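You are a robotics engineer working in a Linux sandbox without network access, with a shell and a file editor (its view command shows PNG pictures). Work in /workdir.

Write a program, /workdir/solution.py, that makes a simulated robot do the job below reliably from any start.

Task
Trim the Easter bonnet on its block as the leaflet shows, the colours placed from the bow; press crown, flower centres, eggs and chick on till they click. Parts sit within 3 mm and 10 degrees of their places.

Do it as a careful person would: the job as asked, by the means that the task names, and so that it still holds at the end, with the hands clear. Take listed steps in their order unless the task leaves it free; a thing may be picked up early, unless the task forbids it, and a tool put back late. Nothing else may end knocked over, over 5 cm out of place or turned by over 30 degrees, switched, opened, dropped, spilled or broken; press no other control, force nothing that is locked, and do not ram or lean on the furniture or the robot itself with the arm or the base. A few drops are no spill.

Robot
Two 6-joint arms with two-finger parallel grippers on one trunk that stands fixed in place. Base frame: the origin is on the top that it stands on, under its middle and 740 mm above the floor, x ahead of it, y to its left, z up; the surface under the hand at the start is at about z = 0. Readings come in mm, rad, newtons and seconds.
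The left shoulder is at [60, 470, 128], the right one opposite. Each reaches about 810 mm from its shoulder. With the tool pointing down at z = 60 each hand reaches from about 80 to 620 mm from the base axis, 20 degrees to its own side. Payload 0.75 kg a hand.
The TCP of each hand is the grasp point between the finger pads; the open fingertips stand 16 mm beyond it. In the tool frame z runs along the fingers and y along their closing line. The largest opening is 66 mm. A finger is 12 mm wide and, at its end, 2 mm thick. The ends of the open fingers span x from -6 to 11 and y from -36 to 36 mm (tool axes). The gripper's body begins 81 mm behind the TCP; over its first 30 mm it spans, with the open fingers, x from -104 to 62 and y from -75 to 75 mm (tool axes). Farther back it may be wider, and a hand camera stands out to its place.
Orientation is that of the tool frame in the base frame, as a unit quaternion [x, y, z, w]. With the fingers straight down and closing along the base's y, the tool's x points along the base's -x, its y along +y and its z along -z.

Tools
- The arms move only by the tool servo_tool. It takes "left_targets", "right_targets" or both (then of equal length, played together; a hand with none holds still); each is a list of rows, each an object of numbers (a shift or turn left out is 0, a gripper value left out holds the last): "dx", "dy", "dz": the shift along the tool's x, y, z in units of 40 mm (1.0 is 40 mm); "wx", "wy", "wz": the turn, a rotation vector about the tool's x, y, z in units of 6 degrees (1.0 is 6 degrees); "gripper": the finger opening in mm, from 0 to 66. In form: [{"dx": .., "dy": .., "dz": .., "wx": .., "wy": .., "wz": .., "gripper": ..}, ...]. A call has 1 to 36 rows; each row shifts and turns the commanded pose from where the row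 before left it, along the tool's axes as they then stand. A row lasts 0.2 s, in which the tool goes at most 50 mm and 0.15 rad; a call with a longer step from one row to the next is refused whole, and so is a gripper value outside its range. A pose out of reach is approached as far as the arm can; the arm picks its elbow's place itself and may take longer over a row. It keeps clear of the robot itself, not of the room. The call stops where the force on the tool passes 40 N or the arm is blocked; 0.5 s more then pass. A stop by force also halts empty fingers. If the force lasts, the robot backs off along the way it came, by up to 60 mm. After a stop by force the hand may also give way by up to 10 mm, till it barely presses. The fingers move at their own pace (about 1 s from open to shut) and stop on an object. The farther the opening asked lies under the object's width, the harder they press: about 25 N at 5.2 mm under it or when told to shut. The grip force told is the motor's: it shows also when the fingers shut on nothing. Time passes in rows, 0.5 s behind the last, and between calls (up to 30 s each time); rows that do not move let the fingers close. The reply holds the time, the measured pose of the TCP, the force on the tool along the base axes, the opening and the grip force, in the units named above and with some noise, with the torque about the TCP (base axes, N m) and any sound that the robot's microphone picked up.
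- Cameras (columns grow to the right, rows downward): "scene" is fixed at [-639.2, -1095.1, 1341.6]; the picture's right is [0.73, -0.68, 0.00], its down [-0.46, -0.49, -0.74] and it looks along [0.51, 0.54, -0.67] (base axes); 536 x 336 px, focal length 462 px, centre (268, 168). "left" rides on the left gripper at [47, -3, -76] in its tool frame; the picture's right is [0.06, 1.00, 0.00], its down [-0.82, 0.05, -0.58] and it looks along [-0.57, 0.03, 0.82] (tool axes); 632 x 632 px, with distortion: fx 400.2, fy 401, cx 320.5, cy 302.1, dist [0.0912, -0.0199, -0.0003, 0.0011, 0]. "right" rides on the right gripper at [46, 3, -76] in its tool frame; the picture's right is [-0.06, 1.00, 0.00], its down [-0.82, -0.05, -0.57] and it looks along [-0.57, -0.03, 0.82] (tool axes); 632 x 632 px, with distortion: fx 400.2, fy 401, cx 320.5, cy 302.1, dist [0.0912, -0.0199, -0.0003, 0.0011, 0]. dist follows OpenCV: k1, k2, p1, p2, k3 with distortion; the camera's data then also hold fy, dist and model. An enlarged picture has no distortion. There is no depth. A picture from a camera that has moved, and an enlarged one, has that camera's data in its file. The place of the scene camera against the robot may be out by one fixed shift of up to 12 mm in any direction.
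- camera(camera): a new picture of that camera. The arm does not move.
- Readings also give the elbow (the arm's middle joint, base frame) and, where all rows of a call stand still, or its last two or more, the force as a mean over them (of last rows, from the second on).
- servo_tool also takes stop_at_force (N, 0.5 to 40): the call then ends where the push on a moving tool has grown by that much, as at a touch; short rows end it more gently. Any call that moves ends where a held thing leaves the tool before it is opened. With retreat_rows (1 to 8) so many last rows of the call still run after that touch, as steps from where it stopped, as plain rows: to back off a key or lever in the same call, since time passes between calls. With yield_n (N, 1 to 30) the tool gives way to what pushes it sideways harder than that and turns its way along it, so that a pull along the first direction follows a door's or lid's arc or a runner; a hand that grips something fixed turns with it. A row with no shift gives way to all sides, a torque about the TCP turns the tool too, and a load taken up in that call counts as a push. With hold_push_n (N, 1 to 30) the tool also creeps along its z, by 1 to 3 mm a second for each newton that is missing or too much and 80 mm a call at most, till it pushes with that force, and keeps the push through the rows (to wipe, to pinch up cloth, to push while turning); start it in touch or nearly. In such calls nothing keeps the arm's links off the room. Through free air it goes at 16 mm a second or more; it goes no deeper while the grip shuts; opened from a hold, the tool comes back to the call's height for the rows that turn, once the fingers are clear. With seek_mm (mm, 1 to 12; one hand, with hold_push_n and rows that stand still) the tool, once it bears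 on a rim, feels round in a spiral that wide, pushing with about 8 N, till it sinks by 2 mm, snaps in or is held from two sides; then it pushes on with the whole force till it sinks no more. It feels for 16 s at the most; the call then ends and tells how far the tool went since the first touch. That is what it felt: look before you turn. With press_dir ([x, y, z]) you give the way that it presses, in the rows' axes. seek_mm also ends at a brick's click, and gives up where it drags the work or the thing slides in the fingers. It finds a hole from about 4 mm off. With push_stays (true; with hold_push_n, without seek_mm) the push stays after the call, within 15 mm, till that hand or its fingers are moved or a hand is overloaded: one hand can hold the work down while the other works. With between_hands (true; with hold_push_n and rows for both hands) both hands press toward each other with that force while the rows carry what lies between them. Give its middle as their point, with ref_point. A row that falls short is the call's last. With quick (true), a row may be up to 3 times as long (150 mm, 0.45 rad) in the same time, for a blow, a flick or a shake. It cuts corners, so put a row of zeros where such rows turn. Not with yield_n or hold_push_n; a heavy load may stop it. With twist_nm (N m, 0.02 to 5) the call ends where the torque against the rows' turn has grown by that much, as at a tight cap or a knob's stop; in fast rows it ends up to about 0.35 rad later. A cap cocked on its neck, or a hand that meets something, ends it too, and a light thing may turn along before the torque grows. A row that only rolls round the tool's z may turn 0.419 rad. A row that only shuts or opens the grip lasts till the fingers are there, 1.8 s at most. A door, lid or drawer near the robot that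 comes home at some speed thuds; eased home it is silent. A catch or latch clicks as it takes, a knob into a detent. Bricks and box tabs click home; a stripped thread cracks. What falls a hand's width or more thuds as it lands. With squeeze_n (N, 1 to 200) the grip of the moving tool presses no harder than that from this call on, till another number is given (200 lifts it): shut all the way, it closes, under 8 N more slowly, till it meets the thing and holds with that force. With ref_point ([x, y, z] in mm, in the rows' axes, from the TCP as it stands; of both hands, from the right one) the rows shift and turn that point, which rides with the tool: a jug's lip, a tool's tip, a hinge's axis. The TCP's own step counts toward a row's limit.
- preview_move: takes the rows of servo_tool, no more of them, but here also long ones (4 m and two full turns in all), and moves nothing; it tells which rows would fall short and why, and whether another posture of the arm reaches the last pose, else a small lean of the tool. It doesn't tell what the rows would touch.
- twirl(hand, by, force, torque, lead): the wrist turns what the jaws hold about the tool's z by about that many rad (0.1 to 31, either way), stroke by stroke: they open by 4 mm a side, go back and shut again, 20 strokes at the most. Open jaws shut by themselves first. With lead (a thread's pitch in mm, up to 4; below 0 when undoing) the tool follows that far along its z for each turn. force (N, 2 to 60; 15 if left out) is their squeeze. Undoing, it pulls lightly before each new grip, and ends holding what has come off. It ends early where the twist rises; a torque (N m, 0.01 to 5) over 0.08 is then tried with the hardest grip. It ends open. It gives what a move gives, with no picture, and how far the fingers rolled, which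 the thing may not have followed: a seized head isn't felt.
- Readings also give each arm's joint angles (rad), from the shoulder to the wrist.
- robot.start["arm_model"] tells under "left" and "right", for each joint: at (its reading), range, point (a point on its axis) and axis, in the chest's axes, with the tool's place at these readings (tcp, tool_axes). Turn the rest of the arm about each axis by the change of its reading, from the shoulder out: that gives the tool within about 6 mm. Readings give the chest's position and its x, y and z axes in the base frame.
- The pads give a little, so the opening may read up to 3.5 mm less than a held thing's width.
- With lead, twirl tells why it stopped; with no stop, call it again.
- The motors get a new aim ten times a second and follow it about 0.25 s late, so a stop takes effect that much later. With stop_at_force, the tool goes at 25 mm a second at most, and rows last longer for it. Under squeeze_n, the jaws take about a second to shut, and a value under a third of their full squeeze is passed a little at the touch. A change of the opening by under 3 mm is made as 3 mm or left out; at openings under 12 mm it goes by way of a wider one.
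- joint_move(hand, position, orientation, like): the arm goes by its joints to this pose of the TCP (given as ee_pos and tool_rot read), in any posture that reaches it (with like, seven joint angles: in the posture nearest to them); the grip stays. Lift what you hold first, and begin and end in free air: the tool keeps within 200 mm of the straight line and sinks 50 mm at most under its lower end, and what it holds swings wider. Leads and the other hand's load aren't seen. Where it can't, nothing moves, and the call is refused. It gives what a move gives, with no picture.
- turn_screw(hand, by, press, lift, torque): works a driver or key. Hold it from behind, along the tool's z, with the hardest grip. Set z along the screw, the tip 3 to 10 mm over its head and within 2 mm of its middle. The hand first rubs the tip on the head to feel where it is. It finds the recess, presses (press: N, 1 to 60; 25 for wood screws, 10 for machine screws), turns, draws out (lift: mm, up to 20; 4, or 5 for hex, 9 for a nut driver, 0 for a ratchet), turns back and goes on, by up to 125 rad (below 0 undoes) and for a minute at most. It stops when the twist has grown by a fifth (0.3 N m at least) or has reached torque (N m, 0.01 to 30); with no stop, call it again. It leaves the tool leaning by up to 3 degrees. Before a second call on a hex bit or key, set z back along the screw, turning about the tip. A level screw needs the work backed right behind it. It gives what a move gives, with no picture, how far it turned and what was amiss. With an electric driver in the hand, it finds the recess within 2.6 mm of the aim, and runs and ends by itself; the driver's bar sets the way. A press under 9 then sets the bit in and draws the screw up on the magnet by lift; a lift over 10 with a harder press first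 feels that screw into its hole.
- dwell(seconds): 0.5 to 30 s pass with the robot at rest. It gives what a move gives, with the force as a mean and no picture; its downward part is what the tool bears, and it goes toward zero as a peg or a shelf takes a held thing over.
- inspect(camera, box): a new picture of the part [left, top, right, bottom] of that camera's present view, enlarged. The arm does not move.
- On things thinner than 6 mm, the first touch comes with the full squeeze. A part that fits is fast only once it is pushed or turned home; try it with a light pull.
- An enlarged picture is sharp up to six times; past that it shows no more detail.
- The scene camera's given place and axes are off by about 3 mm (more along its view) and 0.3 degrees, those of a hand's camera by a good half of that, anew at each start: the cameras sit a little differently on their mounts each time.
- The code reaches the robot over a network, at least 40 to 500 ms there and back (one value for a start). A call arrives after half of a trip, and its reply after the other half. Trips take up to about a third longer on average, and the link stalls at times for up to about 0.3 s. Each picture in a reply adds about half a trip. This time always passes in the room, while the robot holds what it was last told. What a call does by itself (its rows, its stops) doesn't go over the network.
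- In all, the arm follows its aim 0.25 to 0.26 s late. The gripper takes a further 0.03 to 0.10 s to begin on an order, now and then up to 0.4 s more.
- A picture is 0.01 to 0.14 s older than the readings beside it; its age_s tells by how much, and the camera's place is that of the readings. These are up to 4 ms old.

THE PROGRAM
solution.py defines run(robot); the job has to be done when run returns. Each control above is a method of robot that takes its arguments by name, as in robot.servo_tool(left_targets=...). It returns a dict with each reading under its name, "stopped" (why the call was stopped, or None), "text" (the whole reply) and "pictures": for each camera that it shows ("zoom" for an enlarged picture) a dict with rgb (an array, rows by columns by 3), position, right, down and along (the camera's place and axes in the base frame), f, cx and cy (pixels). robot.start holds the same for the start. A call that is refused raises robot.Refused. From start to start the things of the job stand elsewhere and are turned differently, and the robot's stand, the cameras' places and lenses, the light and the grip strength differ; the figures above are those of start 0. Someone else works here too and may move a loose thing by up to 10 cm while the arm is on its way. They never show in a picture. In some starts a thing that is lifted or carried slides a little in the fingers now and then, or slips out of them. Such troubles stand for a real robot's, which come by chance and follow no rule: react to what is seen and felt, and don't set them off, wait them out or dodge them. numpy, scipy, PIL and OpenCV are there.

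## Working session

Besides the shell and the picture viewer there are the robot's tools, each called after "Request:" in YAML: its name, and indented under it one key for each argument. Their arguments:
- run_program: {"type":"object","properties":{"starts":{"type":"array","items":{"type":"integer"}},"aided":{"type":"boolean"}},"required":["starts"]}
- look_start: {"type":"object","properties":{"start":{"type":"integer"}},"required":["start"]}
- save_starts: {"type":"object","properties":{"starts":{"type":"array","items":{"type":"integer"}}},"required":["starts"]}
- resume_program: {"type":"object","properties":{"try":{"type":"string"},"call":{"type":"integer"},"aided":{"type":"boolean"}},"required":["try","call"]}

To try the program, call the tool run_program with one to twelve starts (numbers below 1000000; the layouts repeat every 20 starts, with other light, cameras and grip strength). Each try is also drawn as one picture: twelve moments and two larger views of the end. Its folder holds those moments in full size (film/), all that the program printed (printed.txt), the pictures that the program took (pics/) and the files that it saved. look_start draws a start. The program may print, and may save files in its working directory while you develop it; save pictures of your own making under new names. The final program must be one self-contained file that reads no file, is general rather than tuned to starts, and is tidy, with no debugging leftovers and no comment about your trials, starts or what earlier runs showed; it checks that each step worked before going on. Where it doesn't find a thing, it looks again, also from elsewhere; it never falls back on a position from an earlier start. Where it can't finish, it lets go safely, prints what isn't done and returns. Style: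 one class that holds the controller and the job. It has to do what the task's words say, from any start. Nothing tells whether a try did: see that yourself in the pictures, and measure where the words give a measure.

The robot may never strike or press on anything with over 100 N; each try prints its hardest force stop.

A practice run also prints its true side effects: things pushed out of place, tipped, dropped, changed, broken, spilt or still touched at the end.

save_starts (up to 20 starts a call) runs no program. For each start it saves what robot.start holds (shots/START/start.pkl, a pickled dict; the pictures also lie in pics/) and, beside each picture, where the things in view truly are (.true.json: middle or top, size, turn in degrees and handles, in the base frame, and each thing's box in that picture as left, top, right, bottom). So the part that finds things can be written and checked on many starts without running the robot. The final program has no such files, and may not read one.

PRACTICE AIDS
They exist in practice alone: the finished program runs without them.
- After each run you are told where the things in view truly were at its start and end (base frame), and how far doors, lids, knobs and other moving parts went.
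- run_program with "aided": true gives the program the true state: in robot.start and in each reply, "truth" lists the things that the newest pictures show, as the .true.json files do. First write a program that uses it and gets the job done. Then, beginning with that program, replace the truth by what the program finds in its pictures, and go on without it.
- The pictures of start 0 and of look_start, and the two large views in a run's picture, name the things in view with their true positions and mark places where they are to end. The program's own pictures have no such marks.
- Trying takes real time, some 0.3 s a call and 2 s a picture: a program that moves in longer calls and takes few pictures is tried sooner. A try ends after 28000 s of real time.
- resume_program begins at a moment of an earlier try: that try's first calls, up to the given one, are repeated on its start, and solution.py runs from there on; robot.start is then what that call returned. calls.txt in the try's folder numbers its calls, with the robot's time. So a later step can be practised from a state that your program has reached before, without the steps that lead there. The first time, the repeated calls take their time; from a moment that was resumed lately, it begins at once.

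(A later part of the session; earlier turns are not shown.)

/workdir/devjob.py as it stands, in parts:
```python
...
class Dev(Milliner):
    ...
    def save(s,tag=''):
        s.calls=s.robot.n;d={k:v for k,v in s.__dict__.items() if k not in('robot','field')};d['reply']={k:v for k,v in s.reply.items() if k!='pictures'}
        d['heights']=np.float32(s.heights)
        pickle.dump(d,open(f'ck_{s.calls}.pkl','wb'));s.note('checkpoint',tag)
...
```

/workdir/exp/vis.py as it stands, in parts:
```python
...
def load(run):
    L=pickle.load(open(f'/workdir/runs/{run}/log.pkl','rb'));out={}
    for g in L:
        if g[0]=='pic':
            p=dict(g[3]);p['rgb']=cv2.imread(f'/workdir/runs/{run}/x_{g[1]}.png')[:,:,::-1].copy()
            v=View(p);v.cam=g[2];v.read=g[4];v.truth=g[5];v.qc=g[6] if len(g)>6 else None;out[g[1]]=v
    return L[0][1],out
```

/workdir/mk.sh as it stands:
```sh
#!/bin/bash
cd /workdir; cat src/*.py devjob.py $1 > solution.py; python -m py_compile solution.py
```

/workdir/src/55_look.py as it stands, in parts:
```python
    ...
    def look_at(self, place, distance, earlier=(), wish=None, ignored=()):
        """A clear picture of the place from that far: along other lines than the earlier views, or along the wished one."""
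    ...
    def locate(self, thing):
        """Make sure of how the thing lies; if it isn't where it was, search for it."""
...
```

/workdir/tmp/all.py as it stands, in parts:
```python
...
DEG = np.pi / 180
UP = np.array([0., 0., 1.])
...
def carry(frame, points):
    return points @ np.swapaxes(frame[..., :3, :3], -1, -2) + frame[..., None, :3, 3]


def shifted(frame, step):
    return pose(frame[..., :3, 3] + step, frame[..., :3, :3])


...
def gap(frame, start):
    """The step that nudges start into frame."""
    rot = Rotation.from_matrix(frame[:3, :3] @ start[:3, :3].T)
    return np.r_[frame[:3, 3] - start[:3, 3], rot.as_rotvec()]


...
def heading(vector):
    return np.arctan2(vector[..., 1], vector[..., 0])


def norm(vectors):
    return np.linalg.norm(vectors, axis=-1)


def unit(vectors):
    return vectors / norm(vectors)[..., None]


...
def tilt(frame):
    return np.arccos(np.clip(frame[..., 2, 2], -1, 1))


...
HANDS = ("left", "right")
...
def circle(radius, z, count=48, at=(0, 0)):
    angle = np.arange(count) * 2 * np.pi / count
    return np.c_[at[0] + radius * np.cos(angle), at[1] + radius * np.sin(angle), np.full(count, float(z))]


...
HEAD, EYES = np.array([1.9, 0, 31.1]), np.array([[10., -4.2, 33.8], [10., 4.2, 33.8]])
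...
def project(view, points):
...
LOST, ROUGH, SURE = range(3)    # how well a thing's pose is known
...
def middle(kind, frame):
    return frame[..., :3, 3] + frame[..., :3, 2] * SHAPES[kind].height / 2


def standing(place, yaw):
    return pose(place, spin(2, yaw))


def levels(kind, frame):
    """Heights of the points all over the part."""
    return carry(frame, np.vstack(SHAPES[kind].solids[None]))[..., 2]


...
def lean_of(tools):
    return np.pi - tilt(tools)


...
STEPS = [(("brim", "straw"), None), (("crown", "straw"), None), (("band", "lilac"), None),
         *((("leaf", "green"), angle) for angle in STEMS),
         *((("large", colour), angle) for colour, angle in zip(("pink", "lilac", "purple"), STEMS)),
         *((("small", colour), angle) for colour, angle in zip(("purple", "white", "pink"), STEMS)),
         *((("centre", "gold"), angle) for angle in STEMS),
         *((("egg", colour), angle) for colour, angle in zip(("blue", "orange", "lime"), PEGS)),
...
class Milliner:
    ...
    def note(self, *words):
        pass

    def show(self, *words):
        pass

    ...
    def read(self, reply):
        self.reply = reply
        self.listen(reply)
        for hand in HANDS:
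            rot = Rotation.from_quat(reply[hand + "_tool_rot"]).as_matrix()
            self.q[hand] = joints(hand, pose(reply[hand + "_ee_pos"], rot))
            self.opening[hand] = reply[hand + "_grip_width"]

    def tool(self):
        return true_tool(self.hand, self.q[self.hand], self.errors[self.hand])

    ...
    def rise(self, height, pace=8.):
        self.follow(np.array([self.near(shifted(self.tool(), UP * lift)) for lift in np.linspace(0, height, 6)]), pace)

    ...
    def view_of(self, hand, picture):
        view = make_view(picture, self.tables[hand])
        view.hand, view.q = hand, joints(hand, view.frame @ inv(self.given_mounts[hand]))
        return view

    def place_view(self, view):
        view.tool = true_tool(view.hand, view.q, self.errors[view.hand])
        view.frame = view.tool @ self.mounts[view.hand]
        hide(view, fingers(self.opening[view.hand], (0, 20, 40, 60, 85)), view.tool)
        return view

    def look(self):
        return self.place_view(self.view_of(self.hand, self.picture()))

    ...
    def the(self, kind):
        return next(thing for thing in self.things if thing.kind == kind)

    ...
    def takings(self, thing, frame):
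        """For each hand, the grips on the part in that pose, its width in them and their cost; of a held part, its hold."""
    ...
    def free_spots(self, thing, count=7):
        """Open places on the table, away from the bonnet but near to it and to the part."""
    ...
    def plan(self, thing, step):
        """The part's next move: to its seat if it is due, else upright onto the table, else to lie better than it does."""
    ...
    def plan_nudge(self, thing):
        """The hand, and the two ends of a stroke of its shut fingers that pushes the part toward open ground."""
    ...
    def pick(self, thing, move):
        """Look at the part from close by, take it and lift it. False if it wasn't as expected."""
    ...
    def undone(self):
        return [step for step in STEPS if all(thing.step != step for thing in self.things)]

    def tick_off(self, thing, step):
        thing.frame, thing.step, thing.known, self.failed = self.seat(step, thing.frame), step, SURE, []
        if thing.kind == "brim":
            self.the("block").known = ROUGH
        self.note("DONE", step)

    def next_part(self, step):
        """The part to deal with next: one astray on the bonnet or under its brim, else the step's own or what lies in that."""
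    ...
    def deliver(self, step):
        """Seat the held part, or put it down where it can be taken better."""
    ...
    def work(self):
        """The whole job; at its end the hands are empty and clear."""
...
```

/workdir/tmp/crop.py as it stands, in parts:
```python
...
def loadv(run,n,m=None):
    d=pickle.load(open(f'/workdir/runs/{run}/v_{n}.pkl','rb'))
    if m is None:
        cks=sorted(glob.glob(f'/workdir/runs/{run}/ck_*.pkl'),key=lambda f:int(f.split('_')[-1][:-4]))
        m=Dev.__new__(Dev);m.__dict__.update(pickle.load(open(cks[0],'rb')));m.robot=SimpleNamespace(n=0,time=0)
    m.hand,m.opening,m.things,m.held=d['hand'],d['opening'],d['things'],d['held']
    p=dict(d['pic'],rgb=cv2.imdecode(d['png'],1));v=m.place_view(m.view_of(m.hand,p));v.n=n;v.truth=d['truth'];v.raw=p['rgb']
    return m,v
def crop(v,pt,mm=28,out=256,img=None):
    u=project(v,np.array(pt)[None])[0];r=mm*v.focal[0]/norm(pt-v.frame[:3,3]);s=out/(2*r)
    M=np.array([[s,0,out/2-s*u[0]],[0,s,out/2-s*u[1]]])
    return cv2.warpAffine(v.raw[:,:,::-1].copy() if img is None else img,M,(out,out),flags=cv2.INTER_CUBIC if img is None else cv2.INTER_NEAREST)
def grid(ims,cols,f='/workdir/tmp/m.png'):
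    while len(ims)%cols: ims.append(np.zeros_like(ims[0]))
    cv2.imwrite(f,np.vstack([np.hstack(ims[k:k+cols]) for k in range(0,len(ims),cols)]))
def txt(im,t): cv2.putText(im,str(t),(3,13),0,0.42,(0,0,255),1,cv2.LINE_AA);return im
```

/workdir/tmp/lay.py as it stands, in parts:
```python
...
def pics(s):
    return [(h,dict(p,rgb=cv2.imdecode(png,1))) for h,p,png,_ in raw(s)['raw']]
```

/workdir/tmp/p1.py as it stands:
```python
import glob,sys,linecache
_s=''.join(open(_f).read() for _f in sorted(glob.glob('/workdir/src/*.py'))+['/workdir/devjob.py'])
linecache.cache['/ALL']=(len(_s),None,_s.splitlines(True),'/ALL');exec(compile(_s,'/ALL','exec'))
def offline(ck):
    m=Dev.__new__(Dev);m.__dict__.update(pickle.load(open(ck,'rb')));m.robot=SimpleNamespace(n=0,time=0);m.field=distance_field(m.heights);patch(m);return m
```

View /workdir/tmp/m.png

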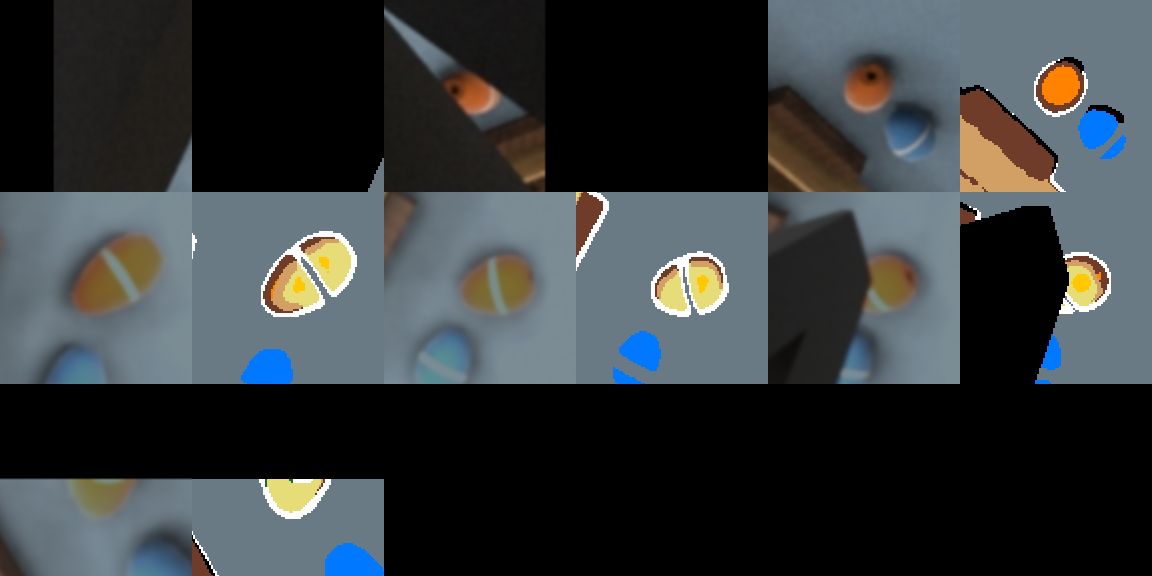

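```bash
cd /workdir; cat > tmp/s3.py <<'E'
__name__='x';exec(open('/workdir/tmp/lay.py').read())
ims=[]
for s in range(20):
    m=offline(f'tmp/ck{s}.pkl');P=pics(s)
    print(s,{h:m.tables[h].round() for h in HANDS},[ '%.3f'%np.mean([(p['rgb'].max(2)>=254).mean() for hh,p in P if hh==h]) for h in HANDS])
    if s==14:
        ims=[P[k][1]['rgb'][:,:,::-1] for k in (3,12,13,15)]
        pt=np.array([350,-275,20.])
        for k in (4,12,13):
            v=m.place_view(m.view_of(*P[k]));u=project(v,pt[None])[0].astype(int);print(P[k][1]['rgb'][u[1]-8:u[1]+9:4,u[0]-8:u[0]+9:4].reshape(-1,3).tolist())
cv2.imwrite('tmp/m.png',cv2.resize(np.vstack([np.hstack(ims[:2]),np.hstack(ims[2:])]),None,fx=.8,fy=.8,interpolation=cv2.INTER_AREA))
E
python tmp/s3.py
```

```text
0 {'left': array([ 94., 108., 115.]), 'right': array([105., 122., 134.])} ['0.000', '0.000']
1 {'left': array([107., 122., 136.]), 'right': array([ 98., 108., 118.])} ['0.000', '0.000']
2 {'left': array([117., 142., 157.]), 'right': array([120., 145., 160.])} ['0.001', '0.005']
3 {'left': array([ 96., 112., 120.]), 'right': array([105., 126., 135.])} ['0.000', '0.000']
4 {'left': array([104., 122., 137.]), 'right': array([112., 125., 138.])} ['0.000', '0.000']
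5 {'left': array([ 97., 113., 120.]), 'right': array([106., 121., 133.])} ['0.000', '0.000']
6 {'left': array([ 98., 111., 117.]), 'right': array([136., 154., 161.])} ['0.000', '0.002']
7 {'left': array([ 96., 114., 129.]), 'right': array([117., 133., 146.])} ['0.000', '0.000']
8 {'left': array([ 88., 103., 117.]), 'right': array([ 98., 116., 129.])} ['0.000', '0.000']
9 {'left': array([101., 112., 118.]), 'right': array([105., 120., 129.])} ['0.001', '0.007']
10 {'left': array([115., 136., 153.]), 'right': array([118., 140., 161.])} ['0.001', '0.000']
11 {'left': array([102., 118., 133.]), 'right': array([118., 138., 158.])} ['0.000', '0.000']
12 {'left': array([ 81.,  93., 103.]), 'right': array([ 96., 110., 123.])} ['0.000', '0.000']
13 {'left': array([104., 124., 138.]), 'right': array([119., 135., 145.])} ['0.000', '0.000']
14 {'left': array([116., 133., 148.]), 'right': array([219., 222., 228.])} ['0.000', '0.373']
[[107, 101, 101], [176, 98, 61], [184, 94, 45], [180, 92, 39], [174, 87, 39], [84, 87, 94], [185, 122, 91], [187, 100, 54], [185, 97, 49], [173, 91, 50], [79, 92, 102], [114, 102, 101], [208, 163, 144], [184, 134, 108], [195, 159, 143], [79, 90, 101], [81, 93, 102], [83, 89, 95], [93, 95, 104], [84, 94, 108], [67, 78, 87], [76, 88, 98], [78, 90, 101], [77, 91, 103], [82, 93, 107]]
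[[251, 141, 92], [254, 147, 71], [255, 164, 70], [249, 180, 83], [255, 255, 239], [254, 139, 72], [255, 158, 69], [255, 170, 71], [255, 177, 72], [243, 196, 116], [255, 148, 68], [255, 167, 71], [255, 174, 72], [255, 176, 72], [253, 178, 76], [255, 152, 70], [255, 165, 71], [255, 171, 75], [254, 175, 80], [254, 181, 92], [254, 151, 83], [254, 162, 85], [253, 170, 95], [254, 185, 117], [254, 197, 150]]
[[189, 178, 178], [251, 172, 135], [254, 164, 94], [244, 183, 107], [255, 255, 235], [247, 196, 177], [252, 168, 97], [255, 180, 86], [248, 194, 94], [255, 254, 242], [249, 190, 161], [254, 177, 93], [255, 188, 85], [252, 193, 85], [255, 255, 235], [250, 216, 204], [253, 185, 111], [254, 191, 96], [255, 194, 92], [255, 252, 199], [230, 225, 227], [254, 216, 193], [253, 202, 144], [254, 199, 125], [246, 208, 137]]
15 {'left': array([ 99., 118., 126.]), 'right': array([101., 119., 129.])} ['0.000', '0.000']
16 {'left': array([127., 140., 148.]), 'right': array([108., 127., 141.])} ['0.018', '0.000']
17 {'left': array([108., 126., 140.]), 'right': array([113., 128., 137.])} ['0.000', '0.000']
18 {'left': array([126., 143., 160.]), 'right': array([142., 159., 176.])} ['0.000', '0.014']
19 {'left': array([ 97., 111., 120.]), 'right': array([ 88., 102., 113.])} ['0.000', '0.000']
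```

View /workdir/tmp/m.png

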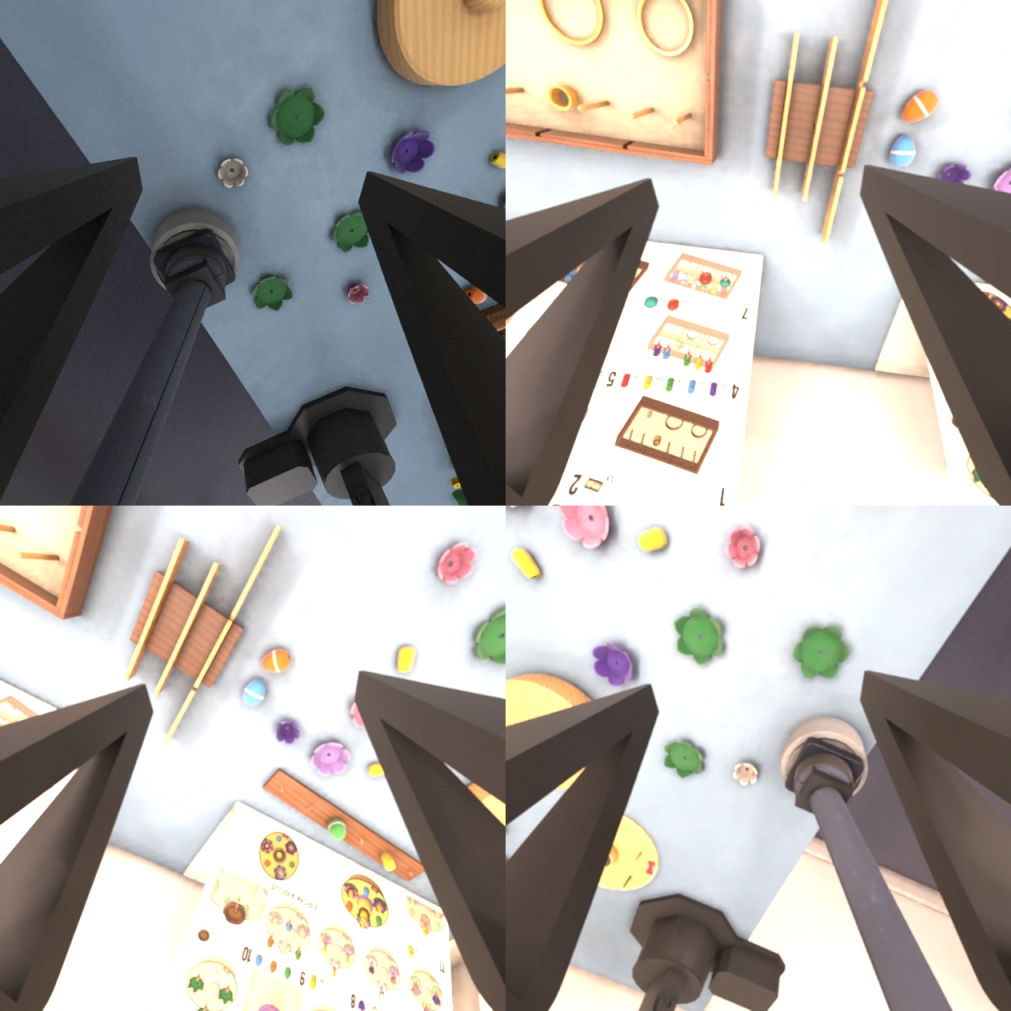

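```bash
cd /workdir; ls shots | tr '\n' ' '; cat > tmp/s4.py <<'E'
import pickle,glob,numpy as np,cv2
rows=[]
for d in sorted(glob.glob('shots/*'),key=lambda f:int(f.split('/')[1])):
    s=int(d.split('/')[1]);st=pickle.load(open(d+'/start.pkl','rb'))
    o=[]
    for h in('left','right'):
        im=st['pictures'][h]['rgb'];f=im[400:520,20:80].reshape(-1,3);g=im[400:520,560:620].reshape(-1,3)
        o.append((int(np.median(np.r_[f,g])),int(im.mean()),round(float((im.max(2)>253).mean()),2)))
    rows.append((s%20,s,o))
for r in sorted(rows): print(*r)
E
python tmp/s4.py
```

```text
0 1 10 1000 1001 1002 1003 1004 1005 1006 1007 1008 1009 1010 1011 1012 1013 1014 1015 1016 1017 1018 1019 1020 1021 1022 1023 1024 1025 1026 1027 1028 1029 1030 1031 1032 1033 1034 1035 1036 1037 1038 1039 1040 1041 1042 1043 1044 1045 1046 1047 1048 1049 1050 1051 1052 1053 1054 1055 1056 1057 1058 1059 11 12 13 14 15 16 17 18 19 2 3 34 4 5 54 6 7 74 8 9 94 0 0 [(29, 97, 0.0), (38, 111, 0.0)]
0 1000 [(25, 89, 0.0), (30, 104, 0.0)]
0 1020 [(32, 102, 0.0), (28, 82, 0.0)]
0 1040 [(33, 117, 0.0), (34, 105, 0.0)]
1 1 [(29, 108, 0.0), (19, 92, 0.0)]
1 1001 [(25, 85, 0.0), (27, 91, 0.0)]
1 1021 [(34, 113, 0.0), (40, 121, 0.0)]
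1 1041 [(27, 96, 0.0), (29, 95, 0.0)]
2 2 [(38, 123, 0.0), (48, 124, 0.0)]
2 1002 [(16, 89, 0.0), (30, 112, 0.0)]
2 1022 [(18, 86, 0.0), (40, 127, 0.04)]
2 1042 [(30, 93, 0.0), (47, 104, 0.0)]
3 3 [(14, 89, 0.0), (19, 102, 0.0)]
3 1003 [(33, 108, 0.0), (48, 131, 0.1)]
3 1023 [(24, 94, 0.0), (28, 87, 0.0)]
3 1043 [(22, 101, 0.0), (27, 100, 0.0)]
4 4 [(23, 112, 0.0), (31, 112, 0.0)]
4 1004 [(16, 77, 0.0), (22, 82, 0.0)]
4 1024 [(21, 123, 0.01), (28, 137, 0.13)]
4 1044 [(20, 97, 0.0), (32, 104, 0.0)]
5 5 [(24, 92, 0.0), (25, 90, 0.0)]
5 1005 [(29, 93, 0.0), (41, 100, 0.0)]
5 1025 [(26, 100, 0.0), (32, 88, 0.0)]
5 1045 [(27, 101, 0.0), (36, 95, 0.0)]
6 6 [(16, 97, 0.0), (21, 121, 0.0)]
6 1006 [(25, 99, 0.0), (33, 104, 0.0)]
6 1026 [(21, 92, 0.0), (21, 81, 0.0)]
6 1046 [(25, 110, 0.01), (35, 100, 0.0)]
7 7 [(25, 93, 0.0), (42, 119, 0.0)]
7 1007 [(28, 103, 0.0), (22, 89, 0.0)]
7 1027 [(29, 103, 0.0), (30, 109, 0.0)]
7 1047 [(20, 86, 0.0), (22, 82, 0.0)]
8 8 [(23, 90, 0.0), (36, 103, 0.0)]
8 1008 [(28, 99, 0.0), (29, 91, 0.0)]
8 1028 [(24, 89, 0.0), (33, 100, 0.0)]
8 1048 [(16, 83, 0.0), (18, 92, 0.0)]
9 9 [(28, 102, 0.0), (29, 98, 0.0)]
9 1009 [(32, 103, 0.0), (34, 112, 0.0)]
9 1029 [(36, 115, 0.0), (28, 100, 0.0)]
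9 1049 [(37, 115, 0.0), (55, 132, 0.05)]
10 10 [(42, 125, 0.0), (46, 118, 0.0)]
10 1010 [(29, 109, 0.0), (36, 115, 0.0)]
10 1030 [(17, 84, 0.0), (24, 99, 0.0)]
10 1050 [(33, 121, 0.0), (39, 107, 0.0)]
11 11 [(19, 93, 0.0), (24, 106, 0.0)]
11 1011 [(25, 93, 0.0), (36, 115, 0.0)]
11 1031 [(38, 130, 0.0), (27, 97, 0.0)]
11 1051 [(29, 105, 0.0), (30, 107, 0.0)]
12 12 [(13, 81, 0.0), (29, 104, 0.0)]
12 1012 [(17, 97, 0.0), (26, 104, 0.0)]
12 1032 [(26, 97, 0.0), (29, 93, 0.0)]
12 1052 [(18, 88, 0.0), (26, 112, 0.0)]
13 13 [(37, 112, 0.0), (45, 115, 0.0)]
13 1013 [(25, 111, 0.0), (29, 110, 0.0)]
13 1033 [(37, 114, 0.0), (38, 101, 0.0)]
13 1053 [(36, 115, 0.0), (37, 116, 0.0)]
14 14 [(30, 113, 0.0), (75, 186, 0.39)]
14 34 [(25, 108, 0.0), (49, 133, 0.06)]
14 54 [(22, 101, 0.0), (30, 105, 0.0)]
14 74 [(15, 88, 0.0), (24, 97, 0.0)]
14 94 [(17, 95, 0.0), (19, 97, 0.0)]
14 1014 [(22, 98, 0.0), (35, 105, 0.0)]
14 1034 [(13, 77, 0.0), (26, 112, 0.0)]
14 1054 [(26, 103, 0.0), (31, 102, 0.0)]
15 15 [(34, 111, 0.0), (26, 95, 0.0)]
15 1015 [(36, 104, 0.0), (57, 105, 0.0)]
15 1035 [(46, 126, 0.0), (63, 128, 0.0)]
15 1055 [(37, 105, 0.0), (38, 107, 0.0)]
16 16 [(44, 139, 0.12), (33, 103, 0.0)]
16 1016 [(27, 87, 0.0), (32, 85, 0.0)]
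16 1036 [(28, 92, 0.0), (33, 92, 0.0)]
16 1056 [(28, 103, 0.0), (32, 104, 0.0)]
17 17 [(21, 116, 0.0), (21, 107, 0.0)]
17 1017 [(24, 97, 0.0), (35, 98, 0.0)]
17 1037 [(20, 96, 0.0), (26, 94, 0.0)]
17 1057 [(22, 89, 0.0), (30, 111, 0.0)]
18 18 [(30, 129, 0.0), (33, 132, 0.01)]
18 1018 [(24, 85, 0.0), (22, 92, 0.0)]
18 1038 [(26, 101, 0.0), (22, 103, 0.0)]
18 1058 [(28, 114, 0.0), (30, 119, 0.0)]
19 19 [(28, 101, 0.0), (19, 81, 0.0)]
19 1019 [(30, 115, 0.0), (33, 115, 0.0)]
19 1039 [(28, 97, 0.0), (44, 102, 0.0)]
19 1059 [(30, 84, 0.0), (39, 98, 0.0)]
```

```bash
cd /workdir; cat > tmp/p2.py <<'E'
__name__='x';exec(open('/workdir/tmp/lay.py').read())
Dev.note=lambda s,*w:None
Dev.save=lambda s,*w:None
for s in map(int,sys.argv[1:]):
    m=offline(f'/workdir/tmp/ck{s}.pkl');out=[];n=0;t0=time.time()
    for t in m.things:
        if t.known==LOST: out.append(f'MISSING {t.sort}');t.frame=standing(m.free_spots(t)[0],0)
        t.known=SURE
    for step in STEPS:
        for k in range(8):
            th=m.next_part(step);mv=m.plan(th,step)
            if k==7: out.append(f'STUCK {step}');th=[t for t in m.things if t.sort==step[0] and not t.step][0];m.tick_off(th,step);break
            if mv.cost>90:
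                tk={h:round(v[2].min(),1) for h,v in m.takings(th,th.frame).items()}
                try:
                    h,a,b=m.plan_nudge(th);d=gap(b,a)[:3]
                    out.append(f'NUDGE {step[0]} via {th.sort} {middle(th.kind,th.frame).round()} tilt {tilt(th.frame)/DEG:.0f} {tk} {h} {d.round()} lean {lean_of(a)/DEG:.0f}')
                    th.frame=shifted(th.frame,unit(d)*(norm(d)-7));th.frame=shifted(th.frame,-UP*levels(th.kind,th.frame).min())
                except RuntimeError as e:
                    out.append(f'INF {step[0]} via {th.sort} {middle(th.kind,th.frame).round()} tilt {tilt(th.frame)/DEG:.0f} {tk}');th.frame=standing(m.free_spots(th)[0],0)
                continue
            n+=1;m.hand=mv.hand
            if mv.cost>26: out.append(f'high {th.sort} {mv.cost:.0f} {middle(th.kind,th.frame).round()}')
            th.frame=mv.goal
            if mv.seating: m.tick_off(th,step);m.the('block').known=SURE;break
    print(s,'moves',n,'%.0fs'%(time.time()-t0),*out,sep='\n    ' if out else ' ',flush=True)
E
(OMP_NUM_THREADS=1 python tmp/p2.py 0 1 2 3 4 5 6 7 8 9 > tmp/s1a.txt 2>&1 &  OMP_NUM_THREADS=1 python tmp/p2.py 10 11 12 13 14 15 16 17 18 19 > tmp/s1b.txt 2>&1; wait); cat tmp/s1a.txt tmp/s1b.txt
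```

```text
Still running in the background as job /tmp/bash_jobs.1000/192f825bddec (pid 8894).
```

```bash
cd /workdir; cat tmp/s1a.txt tmp/s1b.txt
```

```text
0 moves 30 51s
1 moves 29 46s
2
    moves
    30
    28s
    high ('centre', 'gold') 33 [538. -34.   7.]
3 moves 33 53s
4
    moves
    31
    41s
    high ('centre', 'gold') 26 [ 534. -269.    6.]
    high ('centre', 'gold') 43 [525. -98.   8.]
5 moves 30 29s
6 moves 29 40s
7 moves 31 53s
8
    moves
    32
    69s
    high ('centre', 'gold') 41 [527. 153.   7.]
9 moves 30 47s
10 moves 31 33s
11
    moves
    33
    57s
    high ('centre', 'gold') 30 [490. 135.   7.]
12
    moves
    31
    63s
    high ('centre', 'gold') 42 [482.  57.   7.]
13 moves 32 53s
14
    moves
    27
    33s
    MISSING ('egg', 'orange')
    high ('egg', 'blue') 30 [ 389. -271.   13.]
15
    moves
    34
    59s
    NUDGE ('brim', 'straw') via ('centre', 'gold') [431.   7.   7.] tilt 86 {'left': np.float64(inf), 'right': np.float64(inf)} right [18. 32.  0.] lean 45
    high ('egg', 'blue') 26 [ 279. -350.   10.]
    high ('egg', 'lime') 34 [ 535. -240.   11.]
16 moves 30 75s
17 moves 31 82s
18
    moves
    31
    56s
    high ('egg', 'orange') 27 [531.  33.  11.]
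19 moves 30 62s
```

```bash
cd /workdir; cat > tmp/c1.py <<'E'
exec(open('/workdir/tmp/crop.py').read())
ims=[];m=None
for n in (959,961,968,984,988,997,1083,1086):
    m,v=loadv('042_start0',n,m);ch=m.the('chick')
    fr=v.tool@ch.hold if m.held is ch else ch.frame
    tr=[t for t in v.truth if 'chick' in t['name']]
    print(n,middle('chick',fr),tilt(fr)/DEG,heading(fr[:3,0])/DEG,[(t['centre'],t.get('yaw'),t.get('tilt'),t['size']) for t in tr])
    ims.append(txt(crop(v,middle('chick',fr),28,300),n))
grid(ims,4)
E
python tmp/c1.py
```

```text
959 [388.15 418.79  12.05] 95.32448048326397 33.39660339263265 [([378.0, 415.0, 12.0], -18.0, 96, [27.0, 27.0, 40.0])]
961 [388.1  418.98  12.27] 95.99616851854391 20.634764660788207 [([378.0, 415.0, 12.0], -18.0, 96, [27.0, 27.0, 40.0])]
968 [387.88 418.67  12.19] 95.56317332600196 18.58857807802585 [([378.0, 415.0, 12.0], -18.0, 96, [27.0, 27.0, 40.0])]
984 [412.1  194.54  20.39] 0.12294435847121155 -90.41922243637181 [([401.0, 192.0, 20.0], 5.0, 0, [27.0, 27.0, 40.0])]
988 [411.61 196.86  24.17] 0.5099645981674615 -87.33571742390353 [([401.0, 192.0, 20.0], 5.0, 0, [27.0, 27.0, 40.0])]
997 [411.3  197.88  24.48] 1.6462210493299758 -85.69606669505418 [([401.0, 192.0, 20.0], 5.0, 0, [27.0, 27.0, 40.0])]
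1083 [265.36 -23.58 103.42] 4.88292396012681 149.1938650455042 [([254.0, -26.0, 103.0], -111.0, 0, [27.0, 27.0, 40.0])]
1086 [264.57 -23.2   97.96] 0.1239545571099623 149.37555139639375 [([254.0, -26.0, 103.0], -111.0, 0, [27.0, 27.0, 40.0])]
```

View /workdir/tmp/m.png

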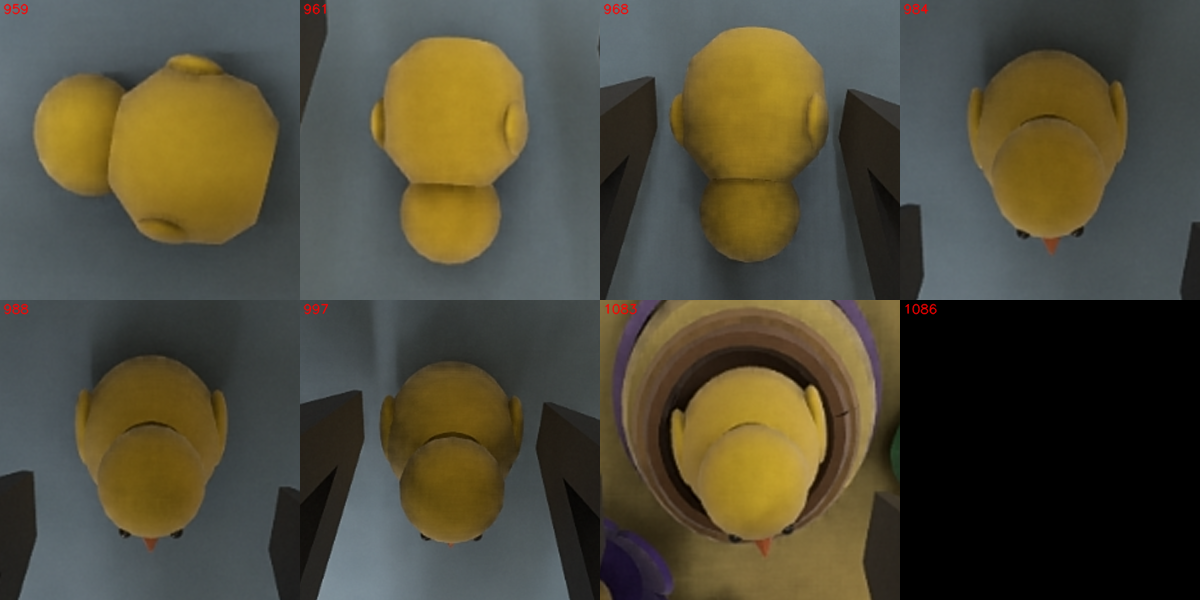

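```bash
cd /workdir; cat > exp/c1.py <<'E'
class Dev2(Dev):
    def survey(s):
        super().survey();s.save('survey')
        ch=s.the('chick')
        s.locate(ch)
        for k in range(3):
            if tilt(ch.frame)<0.3: break
            mv=s.plan(ch,STEPS[0]);s.note('chick move',mv.cost)
            if s.pick(ch,mv): s.deliver(STEPS[0])
            else: ch.known=ROUGH;s.rise(35)
            s.locate(ch)
        head=carry(ch.frame,HEAD[None])[0]
        for way in circle(1,0,5):
            v=s.look_at(head,140,wish=-UP+0.7*way);s.note('CHICKVIEW',v.n)
def run(robot):
    t0=time.time();m=Dev2(robot);m.robot.cap=560;end=''
    try:
        m.work();m.show(m.look())
    except Cap: end='CAP'
    except Exception: end=traceback.format_exc()[-600:];print(traceback.format_exc())
    print(' \n'*1500,'END',end,'undone',len(m.undone()),'mishaps',getattr(m,'mishaps',0),m.robot.n,'calls',round(m.robot.time),'s sim',round(time.time()-t0),'s real',round(time.process_time()),'s cpu')
E
./mk.sh exp/c1.py
```

```text
(no output)
```

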